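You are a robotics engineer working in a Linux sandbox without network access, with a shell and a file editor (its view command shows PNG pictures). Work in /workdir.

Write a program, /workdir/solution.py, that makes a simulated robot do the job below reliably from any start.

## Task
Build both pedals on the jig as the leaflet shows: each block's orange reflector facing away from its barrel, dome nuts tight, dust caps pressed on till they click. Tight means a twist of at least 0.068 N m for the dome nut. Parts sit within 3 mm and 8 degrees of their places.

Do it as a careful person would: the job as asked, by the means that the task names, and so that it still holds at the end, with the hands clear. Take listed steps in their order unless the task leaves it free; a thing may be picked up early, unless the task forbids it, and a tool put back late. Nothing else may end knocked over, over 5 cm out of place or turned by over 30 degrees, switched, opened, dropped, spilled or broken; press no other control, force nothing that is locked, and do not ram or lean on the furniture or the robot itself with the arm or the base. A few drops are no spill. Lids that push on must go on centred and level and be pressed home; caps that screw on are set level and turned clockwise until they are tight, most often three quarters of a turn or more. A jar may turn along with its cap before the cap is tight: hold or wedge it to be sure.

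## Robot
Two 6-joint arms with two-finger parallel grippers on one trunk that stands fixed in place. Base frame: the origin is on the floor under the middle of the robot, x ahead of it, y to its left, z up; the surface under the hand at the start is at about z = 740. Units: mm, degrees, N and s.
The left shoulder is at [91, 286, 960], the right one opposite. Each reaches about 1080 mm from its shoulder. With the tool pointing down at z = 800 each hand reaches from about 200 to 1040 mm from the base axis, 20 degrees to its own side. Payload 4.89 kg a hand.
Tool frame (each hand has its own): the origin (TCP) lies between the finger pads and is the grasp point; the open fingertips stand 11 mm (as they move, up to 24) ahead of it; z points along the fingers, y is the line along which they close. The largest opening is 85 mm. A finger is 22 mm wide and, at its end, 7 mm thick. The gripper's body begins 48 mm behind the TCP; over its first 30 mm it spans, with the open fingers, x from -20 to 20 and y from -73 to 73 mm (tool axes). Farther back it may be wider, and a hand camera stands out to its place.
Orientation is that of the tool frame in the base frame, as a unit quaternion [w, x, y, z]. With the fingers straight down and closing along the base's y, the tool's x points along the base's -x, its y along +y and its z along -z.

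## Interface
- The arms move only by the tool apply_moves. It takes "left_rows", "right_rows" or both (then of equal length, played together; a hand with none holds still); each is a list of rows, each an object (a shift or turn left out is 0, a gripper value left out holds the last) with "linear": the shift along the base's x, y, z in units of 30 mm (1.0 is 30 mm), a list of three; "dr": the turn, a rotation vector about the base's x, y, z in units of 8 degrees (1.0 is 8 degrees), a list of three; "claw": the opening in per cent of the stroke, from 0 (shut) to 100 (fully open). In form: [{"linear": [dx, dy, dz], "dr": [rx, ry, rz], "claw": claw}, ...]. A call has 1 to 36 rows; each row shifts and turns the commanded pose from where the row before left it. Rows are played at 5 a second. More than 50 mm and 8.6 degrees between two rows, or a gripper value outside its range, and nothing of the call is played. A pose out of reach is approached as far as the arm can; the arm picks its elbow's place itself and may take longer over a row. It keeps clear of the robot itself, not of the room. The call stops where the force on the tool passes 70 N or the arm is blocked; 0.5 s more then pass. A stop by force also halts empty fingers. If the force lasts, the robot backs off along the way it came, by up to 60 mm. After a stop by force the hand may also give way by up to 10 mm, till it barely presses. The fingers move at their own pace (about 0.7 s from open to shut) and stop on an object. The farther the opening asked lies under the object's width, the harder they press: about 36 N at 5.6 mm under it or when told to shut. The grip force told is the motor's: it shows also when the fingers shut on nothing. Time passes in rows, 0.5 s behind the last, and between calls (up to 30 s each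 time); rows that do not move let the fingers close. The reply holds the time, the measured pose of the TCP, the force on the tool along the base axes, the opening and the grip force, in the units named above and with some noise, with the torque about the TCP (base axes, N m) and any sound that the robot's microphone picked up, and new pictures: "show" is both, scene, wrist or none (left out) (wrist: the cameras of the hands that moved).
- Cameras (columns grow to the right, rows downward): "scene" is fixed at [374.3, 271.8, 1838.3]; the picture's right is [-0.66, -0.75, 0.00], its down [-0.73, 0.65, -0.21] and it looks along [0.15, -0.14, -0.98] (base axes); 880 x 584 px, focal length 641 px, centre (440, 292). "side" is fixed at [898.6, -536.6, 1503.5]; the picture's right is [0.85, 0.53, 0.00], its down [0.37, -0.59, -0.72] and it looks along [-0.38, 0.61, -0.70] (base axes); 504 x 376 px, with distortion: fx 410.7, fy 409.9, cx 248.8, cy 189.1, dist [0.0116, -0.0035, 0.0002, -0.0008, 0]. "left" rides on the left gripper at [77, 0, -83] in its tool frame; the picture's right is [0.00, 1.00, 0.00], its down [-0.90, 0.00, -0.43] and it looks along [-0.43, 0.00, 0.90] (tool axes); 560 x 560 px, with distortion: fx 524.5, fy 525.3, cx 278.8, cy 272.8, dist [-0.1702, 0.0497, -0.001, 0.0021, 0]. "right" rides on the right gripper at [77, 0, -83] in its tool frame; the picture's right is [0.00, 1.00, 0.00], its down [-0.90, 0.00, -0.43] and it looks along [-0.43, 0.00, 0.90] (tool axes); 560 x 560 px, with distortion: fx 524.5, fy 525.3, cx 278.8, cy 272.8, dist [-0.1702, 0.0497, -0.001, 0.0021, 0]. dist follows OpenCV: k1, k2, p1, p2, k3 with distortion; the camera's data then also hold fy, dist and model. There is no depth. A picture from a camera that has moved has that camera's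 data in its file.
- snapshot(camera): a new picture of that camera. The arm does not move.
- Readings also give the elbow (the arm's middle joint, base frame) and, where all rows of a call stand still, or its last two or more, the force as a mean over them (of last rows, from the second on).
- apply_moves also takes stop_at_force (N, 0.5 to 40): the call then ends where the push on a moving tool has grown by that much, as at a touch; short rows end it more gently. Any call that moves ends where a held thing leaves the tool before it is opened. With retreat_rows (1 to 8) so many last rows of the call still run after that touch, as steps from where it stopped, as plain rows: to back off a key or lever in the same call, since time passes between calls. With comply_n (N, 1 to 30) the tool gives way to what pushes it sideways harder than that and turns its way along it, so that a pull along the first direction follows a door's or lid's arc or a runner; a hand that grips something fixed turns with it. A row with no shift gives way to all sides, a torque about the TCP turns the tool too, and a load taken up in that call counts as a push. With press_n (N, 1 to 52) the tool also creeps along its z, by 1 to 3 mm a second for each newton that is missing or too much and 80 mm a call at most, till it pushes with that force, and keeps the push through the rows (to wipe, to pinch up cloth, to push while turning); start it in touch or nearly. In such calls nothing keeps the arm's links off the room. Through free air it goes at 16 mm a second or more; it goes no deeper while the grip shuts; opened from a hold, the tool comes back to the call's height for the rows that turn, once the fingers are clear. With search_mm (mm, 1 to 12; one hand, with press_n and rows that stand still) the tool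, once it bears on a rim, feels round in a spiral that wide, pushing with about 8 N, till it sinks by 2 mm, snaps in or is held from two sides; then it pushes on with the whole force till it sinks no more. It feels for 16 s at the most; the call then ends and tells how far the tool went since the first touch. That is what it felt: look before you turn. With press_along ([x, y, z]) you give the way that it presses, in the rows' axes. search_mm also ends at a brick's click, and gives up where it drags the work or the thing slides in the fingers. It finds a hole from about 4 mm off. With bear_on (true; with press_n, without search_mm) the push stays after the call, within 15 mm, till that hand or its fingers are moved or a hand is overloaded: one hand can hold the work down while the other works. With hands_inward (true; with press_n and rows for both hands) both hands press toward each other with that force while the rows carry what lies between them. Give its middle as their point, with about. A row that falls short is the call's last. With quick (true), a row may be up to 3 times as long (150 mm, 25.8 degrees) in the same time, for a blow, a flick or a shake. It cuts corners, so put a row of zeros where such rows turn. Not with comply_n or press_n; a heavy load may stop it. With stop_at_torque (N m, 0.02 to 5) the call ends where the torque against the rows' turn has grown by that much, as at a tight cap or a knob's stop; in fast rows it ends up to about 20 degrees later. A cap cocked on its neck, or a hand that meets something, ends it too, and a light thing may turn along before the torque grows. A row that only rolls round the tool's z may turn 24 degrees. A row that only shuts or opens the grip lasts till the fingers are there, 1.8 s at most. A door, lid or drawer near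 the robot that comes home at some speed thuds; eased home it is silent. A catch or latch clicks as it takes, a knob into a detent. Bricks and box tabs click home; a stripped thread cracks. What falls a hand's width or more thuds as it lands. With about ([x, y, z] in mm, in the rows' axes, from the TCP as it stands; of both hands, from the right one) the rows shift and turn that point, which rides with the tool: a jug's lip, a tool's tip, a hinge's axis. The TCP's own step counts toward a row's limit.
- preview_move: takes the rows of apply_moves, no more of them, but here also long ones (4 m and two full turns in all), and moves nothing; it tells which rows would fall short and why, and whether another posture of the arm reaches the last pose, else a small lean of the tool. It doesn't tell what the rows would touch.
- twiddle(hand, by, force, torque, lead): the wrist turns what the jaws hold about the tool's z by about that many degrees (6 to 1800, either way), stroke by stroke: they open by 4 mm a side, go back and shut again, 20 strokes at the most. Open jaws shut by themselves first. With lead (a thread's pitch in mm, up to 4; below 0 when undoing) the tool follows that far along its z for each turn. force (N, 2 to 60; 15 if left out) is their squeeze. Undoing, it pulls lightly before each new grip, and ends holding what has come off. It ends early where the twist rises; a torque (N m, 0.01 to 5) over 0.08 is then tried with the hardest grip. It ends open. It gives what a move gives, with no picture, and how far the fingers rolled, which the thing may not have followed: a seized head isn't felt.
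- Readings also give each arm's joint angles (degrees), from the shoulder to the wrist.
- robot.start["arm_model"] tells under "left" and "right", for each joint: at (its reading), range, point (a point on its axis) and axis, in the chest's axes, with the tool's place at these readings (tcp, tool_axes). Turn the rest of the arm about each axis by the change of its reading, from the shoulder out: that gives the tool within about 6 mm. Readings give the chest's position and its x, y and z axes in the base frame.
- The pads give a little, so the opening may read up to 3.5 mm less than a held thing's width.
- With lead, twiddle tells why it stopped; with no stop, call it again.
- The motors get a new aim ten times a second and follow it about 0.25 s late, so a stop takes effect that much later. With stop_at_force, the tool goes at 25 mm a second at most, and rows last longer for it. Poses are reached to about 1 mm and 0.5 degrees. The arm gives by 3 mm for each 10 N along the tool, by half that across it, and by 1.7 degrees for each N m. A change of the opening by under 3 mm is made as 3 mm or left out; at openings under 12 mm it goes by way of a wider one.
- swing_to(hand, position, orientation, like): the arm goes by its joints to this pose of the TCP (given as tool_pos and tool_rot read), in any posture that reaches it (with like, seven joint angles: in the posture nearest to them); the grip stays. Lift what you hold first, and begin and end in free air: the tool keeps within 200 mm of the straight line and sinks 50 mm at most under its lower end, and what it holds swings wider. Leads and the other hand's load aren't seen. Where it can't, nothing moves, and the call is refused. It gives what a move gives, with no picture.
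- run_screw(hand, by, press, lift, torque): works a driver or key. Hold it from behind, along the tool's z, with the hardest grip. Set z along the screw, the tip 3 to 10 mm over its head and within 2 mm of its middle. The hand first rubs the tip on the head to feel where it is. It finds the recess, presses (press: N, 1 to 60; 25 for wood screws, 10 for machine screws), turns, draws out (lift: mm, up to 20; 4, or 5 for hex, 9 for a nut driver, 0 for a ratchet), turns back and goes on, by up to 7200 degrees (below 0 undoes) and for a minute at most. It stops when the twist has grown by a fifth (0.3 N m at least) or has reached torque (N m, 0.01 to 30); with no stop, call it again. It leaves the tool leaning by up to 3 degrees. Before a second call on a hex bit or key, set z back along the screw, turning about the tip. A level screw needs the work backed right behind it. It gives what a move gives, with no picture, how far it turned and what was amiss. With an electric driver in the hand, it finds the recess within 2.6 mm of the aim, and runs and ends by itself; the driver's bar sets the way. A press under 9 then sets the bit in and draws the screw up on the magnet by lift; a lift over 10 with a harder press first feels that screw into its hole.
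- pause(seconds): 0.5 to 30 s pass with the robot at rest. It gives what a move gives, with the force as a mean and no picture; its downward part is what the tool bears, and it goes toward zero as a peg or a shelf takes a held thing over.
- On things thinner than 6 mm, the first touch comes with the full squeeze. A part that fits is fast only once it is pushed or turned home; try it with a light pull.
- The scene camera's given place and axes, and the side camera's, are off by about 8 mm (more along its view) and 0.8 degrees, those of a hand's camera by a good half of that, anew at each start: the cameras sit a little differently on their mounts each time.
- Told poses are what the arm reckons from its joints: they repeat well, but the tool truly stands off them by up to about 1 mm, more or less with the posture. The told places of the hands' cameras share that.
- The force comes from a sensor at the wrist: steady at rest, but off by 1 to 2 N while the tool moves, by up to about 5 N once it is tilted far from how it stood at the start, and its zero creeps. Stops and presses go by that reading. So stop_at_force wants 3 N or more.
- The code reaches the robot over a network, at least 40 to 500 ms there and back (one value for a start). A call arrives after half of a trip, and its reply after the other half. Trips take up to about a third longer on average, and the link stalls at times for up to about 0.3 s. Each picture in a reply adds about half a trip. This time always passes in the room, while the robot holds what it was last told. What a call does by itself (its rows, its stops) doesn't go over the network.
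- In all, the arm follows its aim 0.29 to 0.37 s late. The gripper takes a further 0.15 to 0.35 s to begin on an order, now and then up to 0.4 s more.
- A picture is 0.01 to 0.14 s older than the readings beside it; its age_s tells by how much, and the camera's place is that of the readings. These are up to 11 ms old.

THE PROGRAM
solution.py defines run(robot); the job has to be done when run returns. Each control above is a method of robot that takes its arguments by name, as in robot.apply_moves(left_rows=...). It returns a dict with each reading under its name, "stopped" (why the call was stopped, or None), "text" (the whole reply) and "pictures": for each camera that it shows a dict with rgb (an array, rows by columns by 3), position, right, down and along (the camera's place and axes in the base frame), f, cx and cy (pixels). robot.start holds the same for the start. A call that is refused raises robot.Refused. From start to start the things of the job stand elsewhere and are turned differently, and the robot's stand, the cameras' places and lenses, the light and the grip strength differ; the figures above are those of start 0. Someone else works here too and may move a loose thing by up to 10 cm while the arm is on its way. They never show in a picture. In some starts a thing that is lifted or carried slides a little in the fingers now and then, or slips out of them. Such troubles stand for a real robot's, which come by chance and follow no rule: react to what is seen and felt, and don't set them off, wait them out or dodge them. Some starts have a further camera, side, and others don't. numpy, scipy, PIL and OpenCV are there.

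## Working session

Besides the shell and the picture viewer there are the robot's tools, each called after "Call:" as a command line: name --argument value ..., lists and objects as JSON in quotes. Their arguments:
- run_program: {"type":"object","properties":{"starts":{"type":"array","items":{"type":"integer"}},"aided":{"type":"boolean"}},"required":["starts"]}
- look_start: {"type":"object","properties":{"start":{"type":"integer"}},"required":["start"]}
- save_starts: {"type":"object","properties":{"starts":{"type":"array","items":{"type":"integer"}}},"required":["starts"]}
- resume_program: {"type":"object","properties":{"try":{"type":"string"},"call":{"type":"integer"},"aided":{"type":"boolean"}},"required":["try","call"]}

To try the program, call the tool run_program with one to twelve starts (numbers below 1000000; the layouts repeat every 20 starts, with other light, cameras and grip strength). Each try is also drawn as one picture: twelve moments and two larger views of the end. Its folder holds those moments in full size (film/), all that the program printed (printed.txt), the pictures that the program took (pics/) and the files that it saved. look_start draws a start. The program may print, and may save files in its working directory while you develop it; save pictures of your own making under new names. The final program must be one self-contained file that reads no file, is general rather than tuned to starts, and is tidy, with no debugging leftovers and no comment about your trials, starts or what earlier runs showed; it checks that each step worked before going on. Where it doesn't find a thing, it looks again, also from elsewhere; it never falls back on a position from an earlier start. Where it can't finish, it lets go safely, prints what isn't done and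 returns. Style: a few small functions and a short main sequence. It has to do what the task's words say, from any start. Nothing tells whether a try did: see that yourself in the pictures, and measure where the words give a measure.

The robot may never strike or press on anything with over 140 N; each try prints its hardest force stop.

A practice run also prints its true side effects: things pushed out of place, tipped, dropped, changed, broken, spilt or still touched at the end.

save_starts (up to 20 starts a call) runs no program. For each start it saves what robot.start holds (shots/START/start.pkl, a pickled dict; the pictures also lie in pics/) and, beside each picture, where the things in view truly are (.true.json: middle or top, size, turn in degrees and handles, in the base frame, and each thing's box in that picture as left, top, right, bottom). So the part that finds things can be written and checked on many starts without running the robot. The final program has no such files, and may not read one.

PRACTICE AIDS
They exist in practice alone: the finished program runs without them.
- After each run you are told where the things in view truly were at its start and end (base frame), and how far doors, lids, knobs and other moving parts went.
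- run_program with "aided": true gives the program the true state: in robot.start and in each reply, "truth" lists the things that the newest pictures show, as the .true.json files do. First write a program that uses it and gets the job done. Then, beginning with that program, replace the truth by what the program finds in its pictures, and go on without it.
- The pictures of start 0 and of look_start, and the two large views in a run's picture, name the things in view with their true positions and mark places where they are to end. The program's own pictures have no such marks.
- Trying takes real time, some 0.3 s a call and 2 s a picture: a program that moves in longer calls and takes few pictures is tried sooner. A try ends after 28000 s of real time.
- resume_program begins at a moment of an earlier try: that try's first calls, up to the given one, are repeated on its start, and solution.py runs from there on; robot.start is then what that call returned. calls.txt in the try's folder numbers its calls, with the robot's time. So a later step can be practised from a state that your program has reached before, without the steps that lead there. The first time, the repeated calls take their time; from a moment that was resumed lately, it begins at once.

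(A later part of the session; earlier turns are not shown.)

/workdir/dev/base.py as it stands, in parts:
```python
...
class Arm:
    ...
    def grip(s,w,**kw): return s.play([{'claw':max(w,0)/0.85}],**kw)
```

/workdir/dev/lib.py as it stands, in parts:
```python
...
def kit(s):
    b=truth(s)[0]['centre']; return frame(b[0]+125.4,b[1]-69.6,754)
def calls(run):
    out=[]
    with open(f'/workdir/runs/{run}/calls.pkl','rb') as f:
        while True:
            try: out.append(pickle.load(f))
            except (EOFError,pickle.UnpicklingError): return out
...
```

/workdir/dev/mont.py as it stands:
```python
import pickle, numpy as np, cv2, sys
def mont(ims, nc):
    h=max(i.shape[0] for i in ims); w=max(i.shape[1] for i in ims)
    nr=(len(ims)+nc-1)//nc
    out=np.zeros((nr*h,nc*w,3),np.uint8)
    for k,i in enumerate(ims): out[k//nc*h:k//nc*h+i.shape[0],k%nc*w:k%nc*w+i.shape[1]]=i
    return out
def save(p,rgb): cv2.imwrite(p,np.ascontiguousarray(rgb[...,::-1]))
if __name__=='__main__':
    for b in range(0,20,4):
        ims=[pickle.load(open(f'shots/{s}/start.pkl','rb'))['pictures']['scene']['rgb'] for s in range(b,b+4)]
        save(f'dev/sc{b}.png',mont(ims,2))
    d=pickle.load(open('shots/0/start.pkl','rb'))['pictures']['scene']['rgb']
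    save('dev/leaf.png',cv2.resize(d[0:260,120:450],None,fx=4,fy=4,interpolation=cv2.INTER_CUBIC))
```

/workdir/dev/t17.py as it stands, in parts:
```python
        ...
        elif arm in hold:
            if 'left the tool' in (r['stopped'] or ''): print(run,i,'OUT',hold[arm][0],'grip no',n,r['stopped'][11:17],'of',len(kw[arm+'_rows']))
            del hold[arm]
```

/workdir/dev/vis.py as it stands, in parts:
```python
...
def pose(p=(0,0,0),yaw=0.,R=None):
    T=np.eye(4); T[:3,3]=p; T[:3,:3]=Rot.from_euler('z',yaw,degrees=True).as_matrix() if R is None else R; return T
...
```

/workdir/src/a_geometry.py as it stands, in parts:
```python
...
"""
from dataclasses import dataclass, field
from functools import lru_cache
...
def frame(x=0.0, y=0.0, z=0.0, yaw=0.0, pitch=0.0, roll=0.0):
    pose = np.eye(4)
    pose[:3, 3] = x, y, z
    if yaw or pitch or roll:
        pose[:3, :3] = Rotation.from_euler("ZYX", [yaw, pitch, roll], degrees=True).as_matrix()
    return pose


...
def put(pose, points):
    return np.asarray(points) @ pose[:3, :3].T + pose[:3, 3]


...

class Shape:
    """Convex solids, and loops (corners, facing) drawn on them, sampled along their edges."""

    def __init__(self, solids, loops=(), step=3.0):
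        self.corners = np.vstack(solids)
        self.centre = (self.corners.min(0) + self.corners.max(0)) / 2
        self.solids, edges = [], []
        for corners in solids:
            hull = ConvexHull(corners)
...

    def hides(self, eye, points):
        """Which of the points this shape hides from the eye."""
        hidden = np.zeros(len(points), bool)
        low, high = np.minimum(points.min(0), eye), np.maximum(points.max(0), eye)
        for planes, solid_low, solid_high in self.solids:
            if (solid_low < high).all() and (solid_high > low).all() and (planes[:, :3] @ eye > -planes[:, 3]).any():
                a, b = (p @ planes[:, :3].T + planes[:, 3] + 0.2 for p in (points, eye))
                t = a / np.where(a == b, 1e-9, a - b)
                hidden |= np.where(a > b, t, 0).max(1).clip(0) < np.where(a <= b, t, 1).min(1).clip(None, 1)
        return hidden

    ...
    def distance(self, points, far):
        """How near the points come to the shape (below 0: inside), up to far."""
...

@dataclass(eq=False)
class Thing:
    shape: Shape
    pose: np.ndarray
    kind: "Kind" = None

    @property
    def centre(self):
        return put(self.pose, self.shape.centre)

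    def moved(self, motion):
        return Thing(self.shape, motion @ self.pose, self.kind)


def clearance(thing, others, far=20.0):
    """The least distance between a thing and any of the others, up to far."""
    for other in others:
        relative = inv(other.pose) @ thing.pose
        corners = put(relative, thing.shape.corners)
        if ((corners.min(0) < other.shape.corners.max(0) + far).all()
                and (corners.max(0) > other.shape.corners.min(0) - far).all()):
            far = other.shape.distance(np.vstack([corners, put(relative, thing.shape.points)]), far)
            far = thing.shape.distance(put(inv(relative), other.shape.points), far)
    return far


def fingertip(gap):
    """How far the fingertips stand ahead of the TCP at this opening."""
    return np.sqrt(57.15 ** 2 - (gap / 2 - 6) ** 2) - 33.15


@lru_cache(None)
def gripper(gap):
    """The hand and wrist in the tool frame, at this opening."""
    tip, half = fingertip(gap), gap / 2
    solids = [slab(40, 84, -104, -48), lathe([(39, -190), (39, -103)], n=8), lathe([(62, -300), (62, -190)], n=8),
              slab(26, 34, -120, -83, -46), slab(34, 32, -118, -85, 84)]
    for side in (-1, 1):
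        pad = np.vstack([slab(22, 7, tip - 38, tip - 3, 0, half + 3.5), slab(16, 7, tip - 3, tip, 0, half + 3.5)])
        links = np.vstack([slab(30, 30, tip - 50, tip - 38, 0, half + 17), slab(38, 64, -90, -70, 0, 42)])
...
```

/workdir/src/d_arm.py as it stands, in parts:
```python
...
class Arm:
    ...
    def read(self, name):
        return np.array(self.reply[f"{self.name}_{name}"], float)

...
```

```bash
cd /workdir && cat src/f_hands.py; ls src dev; cat dev/rec.py
```

```text
# ---------------------------------------------------------------- handling parts

@dataclass
class Plan:
    arm: Arm
    start: np.ndarray  # the part's pose, turned end for end if that suits better
    grip: np.ndarray  # the tool's pose in the part's frame
    goal: np.ndarray
    opening: float


def hanging(kind):
    """How far a held part can reach below the TCP."""
    return kind.grip + fingertip(kind.width) + 5


def plan(bench, part, goals, leans=(0, 20, -20, 45, -45)):
    """The best way to take the part and bring it to one of the goals, or None."""
    kind, others, rooms = part.kind, [GROUND, *bench.things(part)], {}

    def room(tool, opening):
        key = tool.round(1).tobytes(), opening
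        if key not in rooms:
            hand = hand_at(tool @ frame(z=fingertip(kind.width) - fingertip(opening)), opening)
            rooms[key] = clearance(hand, others, 8.0)
        return rooms[key]

    def effort(arm, tool):
        key = tool.round(1).tobytes(), arm.name
        if key not in rooms:
            stretched = not arm.reaches(raised(tool, CRUISE + hanging(kind) - tool[2, 3]))
            bumps = sum(norm((tool - bump) @ [0, 20, 20, 1]) < 12 for bump in bench.bumps)
            outward = put(tool, [0, 0, -100])[:2] - (-100, 150 * arm.side)
            rooms[key] = (abs(arm.posture(tool)[1]) / 90 + norm(outward) / 100 + 5 * bumps + 2 * stretched
                          if tool[2, 2] < -0.65 and arm.reaches(tool, raised(tool, 90)) else np.inf)
        return rooms[key]

    starts = [part.pose]
    if kind in (BARREL, BLOCK, BEARING, OUTER):
        starts.append(part.pose @ frame(z=kind.shape.corners[:, 2].max(), roll=180))
    ways = []
    for yaw, lean, lift in product(np.arange(0, 360, kind.period or 15), leans, (0, 2)):
        grip = frame(z=kind.grip + lift + 4, yaw=yaw, pitch=lean) @ DOWN @ frame(z=4 - fingertip(kind.width))
        for arm, start in product(bench.arms, starts):
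            first = abs(lean) / 8 + 4 * lift + effort(arm, start @ grip)
            if first < np.inf:
                ways += [(first + effort(arm, goal @ grip) + narrow / 3, Plan(arm, start, grip, goal, kind.width + 14 - narrow))
                         for goal, narrow in product(goals, (0, 6))]
    best, least = None, np.inf
    for cost, way in sorted(ways, key=lambda entry: entry[0]):
        if cost >= least:
            break
        spare = room(way.start @ way.grip, way.opening), room(way.goal @ way.grip, kind.width + 8)
        cost += sum(12 / max(gap, 0.1) - 1.5 for gap in spare)
        if min(spare) > 0.7 and cost < least:
            best, least = way, cost
    return best


class Load:
    """A part in the fingers. Its pose in the tool frame is corrected by how far it is seen to slide."""

    def __init__(self, arm, kind, pose):
        self.arm, self.kind, self.pose = arm, kind, pose
        self.seen = self.fitted(arm.look(), pose)

    def fitted(self, view, pose):
        tool = self.arm.tool
        part, = refine([Thing(self.kind.shape, tool @ pose)], [view], (2, 0.3, 2, 0.3, 4, 0.5), axes=tool)
        return inv(tool) @ part.pose

    def check(self):
        """Takes a picture and follows the part if it has slid."""
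        if not self.arm.holds(self.kind):
            raise Trouble(f"the {self.kind.name} has slipped out of the fingers")
        view, tool, shape = self.arm.look(), self.arm.tool, self.kind.shape
        seen = self.fitted(view, self.seen)
        before, now = (view.pixels(put(tool @ pose, shape.corners)) for pose in (self.seen, seen))
        print("    slide", np.round([norm(now - before, axis=1).mean(), match(Thing(shape, tool @ seen), [view])[0]], 2), unpack(seen @ inv(self.seen)).round(1))
        if norm(now - before, axis=1).mean() > 2:
            self.pose, self.seen = seen @ inv(self.seen) @ self.pose, seen
        return view


def take(bench, part, way):
    """Looks at the part from just above, grips it, and returns its pose in the tool frame."""
    arm, kind = bench.use(way.arm), part.kind
    part.pose, planned = way.start, way.start @ way.grip
    arm.jaws(arm.STROKE)
    arm.travel(raised(planned, max(135 - planned[2, 3], 50)))
    bench.recheck(part, [arm.look()])
    tool = part.pose @ way.grip
    if norm((tool - planned) @ [0, 20, 0, 1]) > 4:
        raise Trouble(f"the {kind.name} has shifted")
    arm.jaws(way.opening)
    arm.move(raised(tool, arm.tool[2, 3] - tool[2, 3]))
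    if arm.feel(tool) and arm.tool[2, 3] > tool[2, 3] + 2:
        bench.bumps.append(tool)
        raise Trouble(f"the hand met something beside the {kind.name}")
    arm.jaws(0)
    if not arm.holds(kind):
        arm.jaws(way.opening)
        bench.lose(part, "is not in the fingers")
    bench.loose.remove(part)
    x, _, z = put(inv(arm.tool), tool[:3, 3])
    held = Load(arm, kind, frame(x, 0, z) @ inv(way.grip))
    if arm.feel(raised(arm.tool, 20), 4, 10):
        arm.jaws(way.opening)
        bench.lost_at = part.centre
        raise Trouble(f"the {kind.name} does not come up")
    return held


def let_go(arm, kind, rise):
    arm.jaws(kind.width + 8)
    arm.move(raised(arm.tool, rise), step=20)


def put_aside(bench, part):
    """Stands the part up on a free spot of the board that both arms reach."""
    def space(spot):
        return clearance(Thing(part.shape, frame(*spot), part.kind), bench.things(part), 45) - norm(spot - [-150, 0, 0]) / 20

    spot = max(grid((-170, -140, -100), span(300, 20)), key=space)
    way = plan(bench, part, [frame(*spot, yaw) for yaw in range(0, 360, 30)])
    if not way:
        raise Trouble(f"the {part.kind.name} cannot be got at")
    held = take(bench, part, way)
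    tool = way.goal @ inv(held.pose)
    way.arm.travel(raised(tool, 110), hanging(part.kind))
    way.arm.move(raised(tool, 20), step=20)
    way.arm.feel(raised(tool, -4), step=2, force=4)
    bench.loose.append(Thing(part.shape, way.goal, part.kind))
    let_go(way.arm, part.kind, 60)


def thread(bench, arm, held, pedal, offset, turn):
    """Lowers the held part on to its spindle or rod, and returns its pose there."""
    kind = held.kind
    entry = (ROD_TOP if offset else SPINDLE_TOP) - kind.seat

    def tool_at(height):
        return raised(pedal.place(kind, offset) @ turn, height) @ inv(held.pose)

    def height():
        return (arm.tool @ held.pose)[2, 3] - kind.seat

    arm.travel(tool_at(entry + 30), hanging(kind))
    for _ in range(2):
        view = held.check()
        pedal.measure([view], [Thing(kind.shape, arm.tool @ held.pose), *bench.things(JIG, *pedal.parts)])
        seat = tool_at(kind.early)[2, 3]
        for hop in ((0, 0), (1.3, 0), (-1.3, 0), (0, 1.3), (0, -1.3), (2.8, 0), (-2.8, 0)):
            arm.move(tool_at(entry + 4) @ frame(*hop), step=15)
            if arm.sink(max(tool_at(entry - 9)[2, 3], seat + 1.5), 1.5, 8) and arm.sink(seat + 5, 5, 8):
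                arm.feel(raised(arm.tool, seat - 3 - arm.tool[2, 3]), 1) and height() > kind.early + 1 and arm.sink(seat - 3, 1)
            print("    on", kind.name, hop, round(height() - kind.early, 1), (arm.tool - tool_at(0))[:2, 3].round(1))
            if height() < kind.early + (1.8 if kind is NUT else 4):
                return pedal.place(kind, offset) @ turn
            arm.move(raised(arm.tool, entry + 4 - height()), step=15)
        arm.move(tool_at(entry + 30), step=15)
    raise Trouble(f"the {kind.name} does not go on")


def tighten(arm, nut):
    """Runs the nut down stroke by stroke, then turns it on in small steps till the twist is well past tight."""
    def twist(readings):
        return np.mean([(arm.play([]), arm.read("torque")[2])[1] for _ in range(readings)])

    def turned(tool, angle, sink=0.0):
        return frame(*nut[:2, 3], -sink, -angle) @ frame(*-nut[:2, 3]) @ tool

    lowest, zero = NUT.seat + NUT.grip + fingertip(NUT.width) + 0.4, twist(3)
    for stroke in range(14):
        angle = 20 * ((arm.posture(arm.tool)[1] + 152) // 20)
        start, sink = arm.tool, np.clip(arm.tool[2, 3] - lowest, 0, angle / 360)
        poses = [turned(start, a, sink * a / angle) for a in np.arange(0, angle + 1, 20)]
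        rows = [row for a, b in zip(poses, poses[1:]) for row in arm.rows(a, b, 5, 20 if stroke else 8)]
        if arm.play(rows, stop_at_torque=0.07):
            for _ in range(int(min(20, (arm.posture(arm.tool)[1] + 165) // 4))):
                arm.play([{"dr": [0, 0, -0.5]}])
                if twist(3) - zero > 0.115 or arm.gap > NUT.width + 1.1:
                    return
        yaw = unpack(arm.tool @ DOWN)[3]
        back = 60 * ((152 - arm.posture(arm.tool)[1]) // 60)
        height = max(arm.tool[2, 3] - 0.3, lowest)
        arm.jaws(NUT.width + 8)
        arm.play([{"dr": [0, 0, 2.5]}] * int(back // 20))
        arm.move(frame(*nut[:2, 3], height, yaw + back) @ DOWN)
        arm.jaws(0)
        if not arm.holds(NUT):
            raise Trouble("the dome nut is not on its rod")
    raise Trouble("the dome nut does not get tight")


def press(arm, cap):
    """Pushes the cap down with the shut fingertips, a little harder each time, till it clicks."""
    arm.jaws(0)
    top = frame(*cap[:2, 3], CAP.seat + 17 + fingertip(0), unpack(arm.tool @ DOWN)[3]) @ DOWN
    arm.move(arm.drawn_in(raised(top, 8)), step=15)
    zero = arm.read("wrist_force")[2]
    arm.feel(raised(top, -3), step=1.5)
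    while "snap" not in arm.heard and arm.read("wrist_force")[2] - zero < 58 and arm.tool[2, 3] > top[2, 3] - 4:
        arm.play([{"linear": [0, 0, -1.5 / 30]}])
    arm.move(raised(top, 40), step=15)
    if "snap" not in arm.heard:
        raise Trouble("the dust cap does not click")


def fit(bench, kind, pedal, offset):
    """Fetches a part and puts it into its place in the pedal."""
    place = pedal.place(kind, offset)
    parts = sorted(bench.find(kind), key=lambda part: norm(part.centre - place[:3, 3]))
    if not parts:
        raise Trouble(f"no {kind.name} is in sight")
    part, way = parts[0], None
    if abs(part.pose[2, 2]) > 0.7:
        if kind is BLOCK:
            bench.face_reflector(part)
        turns = [0] if kind is BLOCK else np.arange(0, 360, 180 if kind.period == 180 else 30)
        goals = [raised(place @ frame(yaw=turn), kind.early) for turn in turns]
        way = plan(bench, part, goals, (0,) if kind is NUT else (0, 20, -20))
    if not way:
        put_aside(bench, part)
        raise Trouble(f"the {kind.name} had to be put down on the way")
    arm = way.arm
    arm.heard = ""
    held = take(bench, part, way)
    pose = thread(bench, arm, held, pedal, offset, inv(raised(place, kind.early)) @ way.goal)
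    if kind is NUT:
        tighten(arm, pose)
    let_go(arm, kind, SPINDLE_TOP + 20 - kind.seat - kind.grip)
    if kind is CAP and "snap" not in arm.heard:
        press(arm, pose)
    arm.jaws(arm.STROKE)
    pedal.parts.append(Thing(kind.shape, pose, kind))
    view = arm.look(aim(pedal.pose[:3, 3], (-25, 0, 215), unpack(arm.tool @ DOWN)[3]))
    pedal.measure([view], bench.things(JIG, *pedal.parts))
    print("  seated", kind.name, arm.name, arm.reply["clock"], round(belief(pedal.parts[-1], [view], bench.things(pedal.parts[-1])), 2), unpack(pedal.pose)[[0, 1, 3]].round(1))


def square(bench, pedal):
    """Turns the pedal back in line with the jig, by closing the jaws on its outer plate."""
    way = plan(bench, next(part for part in pedal.parts if part.kind is OUTER), [frame(*pedal.pose[:2, 3], OUTER.seat, 90)], (0, 20, -20))
    arm, tool = bench.use(way.arm), way.goal @ way.grip
    arm.jaws(way.opening)
    arm.travel(raised(tool, 30))
    arm.feel(tool)
    arm.jaws(0)
    let_go(arm, OUTER, 40)


def persist(bench, step, *details):
    for _ in range(4):
        try:
            return step(bench, *details)
        except Trouble as trouble:
            print("TROUBLE", trouble)
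            for arm in bench.arms:
                if arm.read("gripper_force") > 8 and arm.gap > 3:
                    raise
                if arm.gap < 3:
                    bench.lost_at = arm.tool[:3, 3]
                    arm.jaws(30)
    raise Trouble("gave up")


def run(robot):
    bench = Bench(robot)
    try:
        persist(bench, Bench.survey)
        for kind in STEPS:
            for pedal, offset in product(bench.pedals, kind.offsets):
                persist(bench, fit, kind, pedal, offset)
        for pedal in bench.pedals:
            persist(bench, square, pedal)
    except Trouble as trouble:
        print("Not done:", trouble)
    for arm in bench.arms:
        arm.park()
dev:
F0.npy
F1.npy
a.png
b.png
base.py
cache
collect.py
drop.py
drops.py
fit1.py
fit2.py
fit3.py
fit4.py
leaf.png
lib.py
log.py
mont.py
rec.py
replay.py
sc0.png
sc12.png
sc16.png
sc4.png
sc8.png
t1.py
t10.py
t11.py
t12.py
t13.py
t14.py
t15.py
t16.py
t17.py
t18.py
t19.py
t2.py
t20.py
t21.py
t22.py
t3.py
t4.py
t5.py
t6.py
t7.py
t8.py
t9.py
tr.py
vis.py

src:
a_geometry.py
b_parts.py
c_vision.py
d_arm.py
e_bench.py
f_hands.py


# ---- development only: records all replies
import pickle as _pickle, time as _time


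class Recorder:
    def __init__(self, robot):
        self._robot, self.start, self.Refused = robot, robot.start, robot.Refused
        self._file = open("calls.pkl", "wb")
        self._put("start", {}, robot.start)

    def _put(self, name, kw, reply):
        reply = dict(reply, wall=_time.time(), cpu=_time.process_time())
        if reply.get("pictures"):
            reply["pictures"] = {k: {**p, "rgb": cv2.imencode(".png", p["rgb"])[1]} for k, p in reply["pictures"].items()}
        _pickle.dump((name, kw, reply), self._file)
        self._file.flush()

    def __getattr__(self, name):
        def call(**kw):
            reply = getattr(self._robot, name)(**kw)
            self._put(name, kw, reply)
            return reply
        return call


_run = run


def run(robot):
    import sys
    out, sys.stdout = sys.stdout, open("log.txt", "w", buffering=1)
    try:
        _run(Recorder(robot))
    finally:
        sys.stdout = out
        print("".join(line[:110].rstrip() + "\n" for line in open("log.txt") if not line.startswith(" "))[-700:])
```

```bash
cd /workdir && cat dev/replay.py dev/drops.py dev/drop.py dev/t8.py dev/log.py dev/tr.py; ls; ls runs 2>/dev/null | head -80; df -h . | tail -1
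```

```text
"""Helpers to look at recorded runs with the current source."""
from lib import *
import os
class Done(Exception): pass
class Replay:
    Refused=RuntimeError
    def __init__(s,run,upto): s.C=calls(run); s.start=decoded(s.C[0][2]); s.i=0; s.upto=upto
    def __getattr__(s,name):
        def call(**kw):
            s.i+=1
            if s.i>s.upto or s.i>=len(s.C): raise Done
            return decoded(s.C[s.i][2])
        return call
def number(run): return int(run.split('start')[1])
def opened(run):
    """A bench with the run's calibration (cached), and the run's calls."""
    r=Replay(run,10**6); f=f'/workdir/dev/cache/{run}.pkl'
    if not os.path.exists(f):
        ns={}; exec(open(f'/workdir/runs/{run}/solution.py').read().split('# ---- development only')[0],ns)
        b=ns['Bench'](r); ns['Bench'].detect=lambda *a,**k:None; b.survey()
        os.makedirs('/workdir/dev/cache',exist_ok=True); pickle.dump(([(a.kit,a.mount) for a in b.arms],b.leaflet.pose),open(f,'wb'))
    cal,leaf=pickle.load(open(f,'rb')); b=Bench(r); b.leaflet=Thing(LEAFLET.shape,leaf)
    for a,(k,m) in zip(b.arms,cal): a.kit,a.mount=k,m
    return b,r.C
def view_at(b,C,i):
    name,kw,r=C[i]; a=b.arms['left_rows' not in kw]; a.reply=decoded(r); return a,a.view(a.reply)
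def truth_at(run,C,i):
    K=kit(number(run)); out=[]
    for t in C[i][2].get('truth') or []:
        k=NAMES.get(t['name'])
        if k: out.append(Thing(k.shape,inv(K)@frame(*t['centre'],t['yaw']+(90 if k in (INNER,NUT) else 0),t['tilt'])@frame(*-k.shape.centre),k))
    return out
def sheet(ims,cols,name='a.png'):
    ims=list(ims); ims+=[np.zeros_like(ims[0])]*(-len(ims)%cols)
    cv2.imwrite('/workdir/dev/'+name,np.vstack([np.hstack(ims[i:i+cols]) for i in range(0,len(ims),cols)])[...,::-1])
"""Index of the deliberate drops: run, kind, true centre/yaw/tilt, calls with the first views and with the close views."""
from replay import *
import re
def build():
    out=[]
    for s in (40,41,42,43,44,45,47,48,49,50,51):
        run=f'012_start{s}'; f=f'cache/{run}.pkl'
        if not os.path.exists(f):
            r=Replay(run,10**6); b=Bench(r)
            for a in b.arms: a.park()
            r.snapshot(); b.detect=lambda *a,**k:None; b.survey(); pickle.dump(([(a.kit,a.mount) for a in b.arms],b.leaflet.pose),open(f,'wb'))
        C=calls(run); pauses=[i for i,c in enumerate(C) if c[0]=='pause' and c[1]['seconds']==2]
        lines=[l for l in open(f'../runs/{run}/log.txt') if l.startswith(' DROP')]
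        for p,l,nxt in zip(pauses,lines,pauses[1:]+[len(C)]):
            name=re.match(r' DROP ([a-z ]+) \d',l).group(1); pics=[i for i in range(p,nxt) if C[i][0]=='apply_moves' and C[i][2].get('pictures')]
            d=dict(run=run,name=name,at=p,first=pics[:2])
            if 'unseen' not in l:
                v=re.findall(r'-?\d+\.?\d*',l); d.update(centre=np.array(v[2:5],float),yaw=float(v[5]),tilt=float(v[6]),close=pics[2:5])
            out.append(d)
    return out
if not os.path.exists('cache/drops.pkl'): pickle.dump(build(),open('cache/drops.pkl','wb'))
DROPS=pickle.load(open('cache/drops.pkl','rb'))
KINDS={k.name:k for k in STEPS}
_open={}
def views_of(d,key='close'):
    if d['run'] not in _open: _open.clear(); _open[d['run']]=opened(d['run'])
    b,C=_open[d['run']]; return b,[view_at(b,C,i)[1] for i in d[key]]
def crop(v,p,half,size):
    u=v.pixels(p); return cv2.resize(cv2.getRectSubPix(v.image.astype(np.float32),(2*half,2*half),(float(u[0]),float(u[1]))),(size,size),interpolation=cv2.INTER_CUBIC).clip(0,255).astype(np.uint8)


# ---- development only: drops parts on purpose, to collect pictures of how they land
TRUE_NAMES = {BEARING: "ball bearing", INNER: "inner plate with tie rods", BARREL: "pedal barrel", BLOCK: "rubber block",
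              OUTER: "outer plate", NUT: "dome nut", CAP: "dust cap"}


def wide_views(bench):
    for arm in bench.arms:
        bench.use(arm).jaws(85)
        bench.overview(arm)
        for x, y in ((-260, 380), (-260, 120)):
            arm.look(frame(x, arm.side * y, 260) @ DOWN)
    for arm in bench.arms:
        arm.park()
    bench.arms[0].robot.snapshot(camera="scene")


def run(robot):
    rng = np.random.default_rng(int(robot.start["left_tool_pos"][0] * 10))
    bench = Bench(robot)
    for arm in bench.arms:
        arm.park()
    robot.snapshot(camera="scene")
    bench.survey()
    dropped = []
    for kind in (BLOCK, BARREL, INNER, OUTER, BEARING, CAP, NUT, NUT, CAP, NUT):
        try:
            parts = [p for p in bench.loose if p.kind is kind]
            part = parts[rng.integers(len(parts))]
            pedal = bench.pedals[int(part.centre[1] < 0)]
            place = pedal.place(kind, rng.choice(kind.offsets))
            turns = np.arange(0, 360, 180 if kind.period == 180 else 90)
            way = plan(bench, part, [raised(place @ frame(yaw=t), kind.early) for t in turns], (0,) if kind is NUT else (0, 20, -20))
            if not way:
                print("no way", kind.name)
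                continue
            arm = way.arm
            held = take(bench, part, way)
            target = raised(way.goal @ way.grip, SPINDLE_TOP - kind.seat - kind.early + 30)
            rows, play = [], arm.play
            arm.play = lambda r, **k: rows.extend(r)
            arm.travel(target, hanging(kind))
            arm.play = play
            at = int(rng.integers(1, len(rows) - 1))
            rows[max(at - 1, 0)]["claw"] = 100 * (kind.width + 12) / 85
            arm.play(rows[:at + 2])
            robot.pause(seconds=2)
            arm.jaws(85)
            views = bench.views_round(arm.tool[:3, 3], (0, 120))
            seen = []
            for view in views:
                seen += arm.reply["truth"] if view is None else [t for a in bench.arms for t in a.reply.get("truth", [])]
            seen = robot.snapshot(camera="scene")["truth"] + seen
            known = [p.centre for p in bench.loose if p.kind is kind] + [c for k, c in dropped if k is kind]
            new = [t for t in seen if t["name"] == TRUE_NAMES[kind] and all(norm(put(inv(arm.kit), t["centre"]) - c) > 8 for c in known)]
            if new:
                centre = put(inv(arm.kit), new[0]["centre"])
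                dropped.append((kind, centre))
                print(" DROP", kind.name, at, len(rows), centre.round(), new[0]["yaw"], new[0]["tilt"], robot.pause(seconds=0.5)["clock"])
                if centre[2] > -40:
                    list(bench.views_round(centre))
            else:
                print(" DROP", kind.name, at, len(rows), "unseen")
        except (Trouble, ValueError) as trouble:
            print(" TROUBLE", trouble)
            for arm in bench.arms:
                arm.jaws(85)
    wide_views(bench)
from lib import *
for s in map(int,sys.argv[1:]):
    st=Stub.__new__(Stub); st.start=pickle.load(open(f'../shots/{s}/start.pkl','rb'))
    t0=time.time(); b=Bench(st); print('start',s,unpack(kit(s))[:2],(unpack(b.arms[0].kit)-unpack(kit(s)))[[0,1,3]])
    for a in b.arms: a.kit=kit(s)
    b.loose=true_things(s); o=[]
    for kind in STEPS:
        for pedal,offset in product(b.pedals,kind.offsets):
            place=pedal.place(kind,offset)
            parts=sorted([p for p in b.loose if p.kind is kind],key=lambda part: norm(part.centre-place[:3,3]))
            if parts:
              part=parts[0]
              for _ in range(2):
                turns = [0] if kind is BLOCK else np.arange(0, 360, 180 if kind.period == 180 else 30)
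                way=plan(b,part,[raised(place @ frame(yaw=turn), kind.early) for turn in turns],(0,) if kind is NUT else (0,20,-20)) if abs(part.pose[2,2])>.7 else None
                relay=not way
                if relay: way=plan(b,part,[frame(-150,0,0,yaw) for yaw in range(0,360,30)])
                if not way: o.append(kind.name[:3]+' NONE!!!'); break
                ta,gi=way.start@way.grip,way.goal@way.grip; oth=[GROUND,*b.things(part)]
                o.append('%s%s %s %d/%d l%d o%d c%.0f/%.0f'%('RELAY ' if relay else '',kind.name[:3],way.arm.name[0],unpack(ta@DOWN)[3].round(),unpack(gi@DOWN)[3].round(),np.degrees(np.arccos(min(1,-gi[2,2]))).round(),way.opening-kind.width,clearance(hand_at(ta,way.opening),oth),clearance(hand_at(gi,kind.width+8),oth)))
                if not relay: break
                part.pose=way.goal
              b.loose.remove(part)
            pedal.parts.append(Thing(kind.shape,place,kind))
    print('   ',' | '.join(o),round(time.time()-t0))
from lib import *
run=sys.argv[1]; a=int(sys.argv[2]) if len(sys.argv)>2 else 0; b=int(sys.argv[3]) if len(sys.argv)>3 else 10**6
s=int(run.split('start')[1]); K=kit(s); C=calls(run)
for i,(name,kw,r) in enumerate(C):
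    if not a<=i<=b or name=='start': continue
    arm=kw.get('hand') or ('left' if 'left_rows' in kw else 'right'); rows=kw.get(arm+'_rows',[])
    p=frame(*r[arm+'_tool_pos']); p[:3,:3]=Rotation.from_quat(np.roll(r[arm+'_tool_rot'],-1)).as_matrix(); u=unpack(inv(K)@p@DOWN)
    sh=np.sum([np.array(x.get('linear',[0,0,0]))*30 for x in rows],0); dr=np.sum([np.array(x.get('dr',[0,0,0]))*8 for x in rows],0)
    f=lambda v,d=1:' '.join(f'{x:.{d}f}' for x in np.atleast_1d(v))
    print(i,f"{r['clock']:.0f}",arm[0],f'n{len(rows)}','d',f(sh),('r '+f(dr,0)) if np.abs(dr).max()>.5 else '',*[f"claw{x['claw']:.0f}" for x in rows if 'claw' in x],*[f'{k[-6:]}={v}' for k,v in kw.items() if 'rows' not in k],'| @',f(u),'F',f(r[arm+'_wrist_force']),'Tz',r[arm+'_torque'][2],'g',r[arm+'_finger_gap'],r[arm+'_gripper_force'],r['stopped'] or '',r.get('heard',''))
"""Calls of a run, with the true pose of the parts of one kind whenever it changes: tr.py RUN from to name"""
from lib import *
run,a,b,key=sys.argv[1],int(sys.argv[2]),int(sys.argv[3]),sys.argv[4]
K=kit(int(run.split('start')[1])); C=calls(run); last=set()
f=lambda v,d=1:' '.join(f'{x:.{d}f}' for x in np.atleast_1d(v))
for i in range(a,min(b+1,len(C))):
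    name,kw,r=C[i]; arm=kw.get('hand') or ('left' if 'left_rows' in kw else 'right'); rows=kw.get(arm+'_rows',[])
    p=frame(*r[arm+'_tool_pos']); p[:3,:3]=Rotation.from_quat(np.roll(r[arm+'_tool_rot'],-1)).as_matrix(); u=unpack(inv(K)@p@DOWN)
    now={f"{t['name'][:5]}({f(put(inv(K),t['centre']),0)} y{t['yaw']:.0f} t{t['tilt']})" for t in r.get('truth') or [] if any(k in t['name'] for k in key.split(','))}
    print(i,f"{r['clock']:.0f}",arm[0],f'n{len(rows)}','pic' if 'show' in kw else '','@',f(u[:3]),f(u[3:5],0),'F',f(r[arm+'_wrist_force'],0),'g',r[arm+'_finger_gap'],(r['stopped'] or '').partition('): ')[2][:14],*(now-last)); last=now
dev
pics
runs
shots
solution.py
src
start0
002_start0
003_start0
004_start0
005_start0
006_start0
007_start0
008_start1
008_start12
008_start17
008_start6
009_start0
009_start1
009_start12
009_start4
010_start0
010_start1
010_start12
010_start4
011_start22
011_start23
011_start25
011_start26
011_start27
011_start28
011_start29
011_start31
011_start33
011_start36
011_start37
011_start39
012_start40
012_start41
012_start42
012_start43
012_start44
012_start45
012_start46
012_start47
012_start48
012_start49
012_start50
012_start51
/dev/vda        252G  4.4G   77G   6% /
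```

View /workdir/start0/pics/000_scene.png

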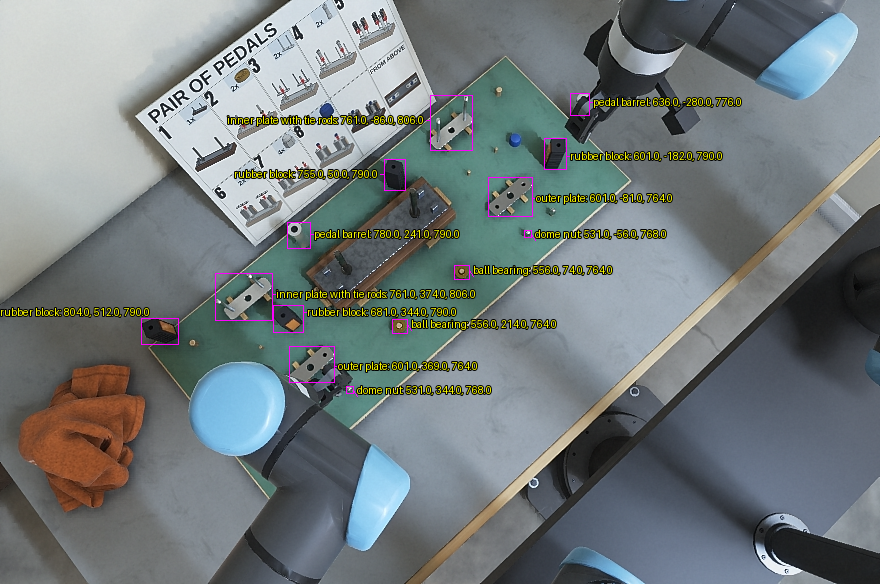

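```bash
cd /workdir/dev && cat lib.py | head -60; cat > t23.py <<'EOF'
from lib import *
import glob,os
for d in sorted(glob.glob('../runs/0*')):
    run=os.path.basename(d)
    if not os.path.exists(d+'/calls.pkl') or run<'008': continue
    try: C=calls(run)
    except Exception as e: continue
    K=kit(int(run.split('start')[1])); grip=None
    for i,(name,kw,r) in enumerate(C):
        if name!='apply_moves': continue
        arm='left' if 'left_rows' in kw else 'right'; rows=kw[arm+'_rows']
        if any(x.get('claw')==0 for x in rows): grip=(i,r['clock'],np.array(r[arm+'_tool_pos']),r[arm+'_finger_gap'])
        if r['stopped'] and 'left the tool' in r['stopped'] and grip:
            p=np.array(r[arm+'_tool_pos']); print(run,i,'gap',grip[3],'calls',i-grip[0],'t %.1f'%(r['clock']-grip[1]),'from',put(inv(K),grip[2]).round(),'at',put(inv(K),p).round())
EOF
python t23.py
```

```text
import glob, json, pickle, sys, time
exec(compile(''.join(open(f).read() for f in sorted(glob.glob('/workdir/src/*.py'))),'core','exec'))
from mont import mont, save
np.set_printoptions(precision=2,suppress=True,linewidth=170)
def draw(v,things,scale=1,box=None,others=(),col=(255,0,255),im=None):
    if im is None: im=cv2.resize(v.image.clip(0,255).astype(np.uint8),None,fx=scale,fy=scale,interpolation=cv2.INTER_CUBIC)
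    for t in things:
        P=v.edges(t,[o for o in others if o is not t])[0]
        for u in ((v.pixels(P)+.5)*scale-.5).round().astype(int): im[u[1]:u[1]+1+(scale>1),u[0]:u[0]+1+(scale>1)]=col
    if box:
        c=(v.pixels(things[0].centre)+.5)*scale; return cv2.getRectSubPix(im,(box,box),(float(round(c[0]))+.5,float(round(c[1]))+.5))
    return im
def truth(s): return json.load(open(f'/workdir/shots/{s%20}/pics/000_scene.true.json'))['things']
def kit(s):
    b=truth(s)[0]['centre']; return frame(b[0]+125.4,b[1]-69.6,754)
def calls(run):
    out=[]
    with open(f'/workdir/runs/{run}/calls.pkl','rb') as f:
        while True:
            try: out.append(pickle.load(f))
            except (EOFError,pickle.UnpicklingError): return out
def decoded(reply):
    if not reply.get('pictures'): return reply
    return {**reply,'pictures':{k:{**p,'rgb':cv2.imdecode(p['rgb'],1)} for k,p in reply['pictures'].items()}}
NAMES={'ball bearing':BEARING,'inner plate with tie rods':INNER,'pedal barrel':BARREL,'rubber block':BLOCK,'outer plate':OUTER,'dome nut':NUT,'dust cap':CAP}
def all_truth(C):
    out=[]
    for _,_,r in C:
        for t in r.get('truth') or []:
            if not any(t['name']==u['name'] and norm(np.subtract(t['centre'],u['centre']))<5 for u in out): out.append(t)
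    return out

class Stub:
    def __init__(s,start): s.start=decoded(start)
def true_things(s):
    K=kit(s); out=[]
    for t in truth(s):
        k=NAMES.get(t['name'])
        if not k: continue
        yaw=t['yaw']+(90 if k in (INNER,NUT) else 0)
        p=frame(*t['centre'],yaw,t['tilt'])@frame(*-k.shape.centre)
        out.append(Thing(k.shape,inv(K)@p,k))
    return out
010_start12 430 gap 10.0 calls 3 t 5.9 from [-150.  260.   32.] at [-72. 143. 196.]
010_start12 449 gap 8.8 calls 3 t 5.0 from [-150.  200.   27.] at [-150.  201.  179.]
011_start22 208 gap 24.1 calls 3 t 6.0 from [  71. -111.   77.] at [-140.    0.  187.]
011_start23 144 gap 21.2 calls 3 t 4.8 from [-81. 370.  78.] at [-81. 370. 236.]
011_start23 161 gap 21.2 calls 3 t 5.7 from [-81. 373.  80.] at [-44. 233. 251.]
011_start25 291 gap 26.0 calls 2 t 3.2 from [ -80. -225.   30.] at [ -80. -225.   50.]
011_start27 87 gap 23.6 calls 6 t 10.0 from [-127.  -71.   31.] at [ -1. -76. 164.]
011_start36 288 gap 25.8 calls 3 t 4.2 from [ -80. -232.   29.] at [ -80. -232.   51.]
011_start37 103 gap 67.5 calls 2 t 3.4 from [ 79. 229.  96.] at [ 79. 229. 116.]
011_start39 161 gap 21.6 calls 2 t 2.7 from [ -59. -386.   78.] at [ -59. -386.   98.]
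```

```bash
cd /workdir && cp -r src src_old && cat dev/t21.py dev/t22.py && python - <<'EOF'
import re
p='src/a_geometry.py'; s=open(p).read()
old=s[s.index('class Shape:'):s.index('    def hides(self')]
new='''def sampled(edges, step):
    """Rows of point, stroke, the faces on both sides and sharpness, along edges (end, end, face, face, sharp)."""
    rows = []
    for a, b, *faces, sharp in edges:
        n = int(np.ceil(norm(b - a) / step))
        rows += [np.r_[a + (b - a) * (i + 0.5) / n, (b - a) / n, *faces, sharp] for i in range(n)]
    return np.array(rows)


def hull_edges(hull):
    normals = hull.equations[:, :3]
    for i, k in product(range(len(normals)), range(3)):
        j, ends = hull.neighbors[i, k], hull.points[hull.simplices[i, [k - 1, k - 2]]]
        if i < j and normals[i] @ normals[j] < 0.9999:
            yield *ends, normals[i], normals[j], normals[i] @ normals[j] < 0.55


class Shape:
    """Convex solids, and loops (corners, facing) drawn on them, sampled along their edges and in their cores."""

    def __init__(self, solids, loops=(), step=3.0):
        hulls = [ConvexHull(corners) for corners in solids]
        rows = [sampled(hull_edges(hull), step) for hull in hulls]
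        self.corners = np.vstack(solids)
        self.centre = (self.corners.min(0) + self.corners.max(0)) / 2
        self.solids = [(np.unique(hull.equations.round(5), axis=0), hull.min_bound, hull.max_bound) for hull in hulls]
        self.core = np.vstack([0.7 * row[::3, :3] + 0.15 * (low + high) for row, (_, low, high) in zip(rows, self.solids)])
        rows += [sampled(((a, b, facing, facing, True) for a, b in zip(corners, np.roll(corners, 1, 0))), step)
                 for corners, facing in loops]
        self.points, self.strokes, self.face_a, self.face_b, sharp = np.hsplit(np.vstack(rows), [3, 6, 9, 12])
        self.sharp = sharp[:, 0] > 0

'''
s=s.replace(old,new)
old=s[s.index('@dataclass(eq=False)\nclass Thing'):s.index('def clearance')]
new='''@dataclass(eq=False)
class Thing:
    shape: Shape
    pose: np.ndarray
    kind: "Kind" = None
    up: np.ndarray = None  # of a part that lies askew: its own direction that is up when it lies level

    @property
    def centre(self):
        return put(self.pose, self.shape.centre)

    @property
    def bottom(self):
        return put(self.pose, self.shape.corners)[:, 2].min()

    @property
    def upright(self):
        return self.up is None and self.pose[2, 2] > 0.9

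    def moved(self, motion):
        return replace(self, pose=motion @ self.pose)

    def turned(self, yaw=0.0, pitch=0.0, roll=0.0):
        """The thing turned about its middle."""
        return self.moved(frame(*self.centre, yaw, pitch, roll) @ frame(*-self.centre))

    def levelled(self):
        """The thing as it would lie without what props it up."""
        if self.up is None:
            return self
        x, y, _ = np.degrees(np.arcsin(self.pose[:3, :3] @ self.up))
        level = self.turned(0, -x, y)
        return level.moved(frame(z=self.bottom - level.bottom))

    def overlaps(self, others):
        return any(other.shape.distance(put(inv(other.pose) @ self.pose, self.shape.core), 0) < 0 for other in others)


'''
s=s.replace(old,new).replace('from dataclasses import dataclass, field','from dataclasses import dataclass, field, replace')
s=s.rstrip()+'\n'
open(p,'w').write(s)
EOF
```

```text
from drops import *
def nut(h,r,top,cyl):
    dome=[(r,h-2)]+[(r*np.cos(a),cyl+(top-cyl)*np.sin(a)) for a in np.radians([0,22,44,66,85])]
    return Shape([lathe([(5.77,0),(5.77,h)],n=6),lathe(dome)],step=1.5)
variants=[(7,4.8,13,8.2),(8,4.8,13,8.2),(8.5,4.8,13,8.5),(8,4.5,12.5,8),(8,4.8,12.8,8),(8,4.2,13,8.8),(9,4.5,13,9)]
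shapes=[nut(*v) for v in variants]; S={0:[],90:[]}; IMS=[]
for d in [d for d in DROPS if d['name']=='dome nut' and 'centre' in d and d['centre'][2]<10 and d['tilt'] in (0,90)]:
    b,V=views_of(d); lvl=support(*d['centre'][:2]); best=[]
    for att in ((0,0),(0,90)):
        pose=resting(NUT,att)
        t=scan(Thing(shapes[1],pose,NUT),[frame(*d['centre'][:2],lvl,y)@pose for y in range(0,360 if att[1] else 60,10)],grid(span(3,1),span(3,1)),V)
        t,=refine([t],V,(2,2,.3,0,0,5)); best.append((float(round(match(t,V)[0],2)),t))
    t=best[d['tilt']>0][1]
    S[d['tilt']].append([match(refine([Thing(s,t.pose)],V,(2,2,.3,0,0,5))[0],V)[0] for s in shapes])
    print(d['run'][-2:],d['tilt'],[s for s,_ in best],(t.centre-d['centre']).round(1).tolist())
    if len(IMS)<27: IMS+=[draw(v,[t],4,150) for v in V[:3]]
sheet(IMS,9); print(np.mean(S[0],0),np.mean(S[90],0))
from replay import *
IMS=[]
for run in ('011_start25','011_start33','011_start29','011_start36'):
    b,C=opened(run)
    for i,(n,kw,r) in enumerate(C):
        if i>150 and r.get('pictures') and r[('left' if 'left_rows' in kw else 'right')+'_finger_gap']>80:
            a=b.arms['left_rows' not in kw]; T=a.tool_in(r)
            if abs(T[2,3]-215)>3: continue
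            a,v=view_at(b,C,i); side=np.sign(T[1,3]); ts=[t for t in truth_at(run,C,i) if abs(t.centre[0])<10 and abs(t.centre[1]-75*side)<40 and t.centre[2]>40]
            out=[]
            for t in ts:
                if t.kind is not BLOCK: continue
                oth=[JIG]+[o for o in ts if o is not t]; y0=75*side+31*np.sign(t.centre[1]-75*side); nom=90*np.sign(t.centre[1]-75*side)
                yaws=span(45,3)[:-1]; sc=[match(Thing(BLOCK.shape,frame(0,y0,51,nom+y)),[v],oth,grid(span(2,1),span(1,1)),1.2).max() for y in yaws]
                k=int(np.argmax(sc)); s=scan(t,[frame(0,y0,51,nom+yaws[k])],grid(span(2,1),span(1,1)),[v],oth); s,=refine([s],[v],(1,1,1,0,0,5),oth)
                sh,c=painted(put(s.pose,REFLECTOR),('orange',),[v],oth)
                out.append(f"true {wrap(unpack(t.pose)[3]-nom):.0f} est {wrap(unpack(s.pose)[3]-nom):.1f} sc {sc[k]:.2f}/{sc[15]:.2f} eye {put(inv(s.pose),v.eye)[0]:.0f} or {sh:.2f}")
            if out: print(run[-2:],i,f'{unpack(T@DOWN)[3]:.0f}','plate' if any(t.kind is OUTER for t in ts) else '',' | '.join(out))
            if len(out)==2 and len(IMS)<8 and run[-2:] in '25 33': IMS.append(cv2.resize(v.image.clip(0,255).astype(np.uint8)[60:500,60:500],(330,330)))
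sheet(IMS,4)
```

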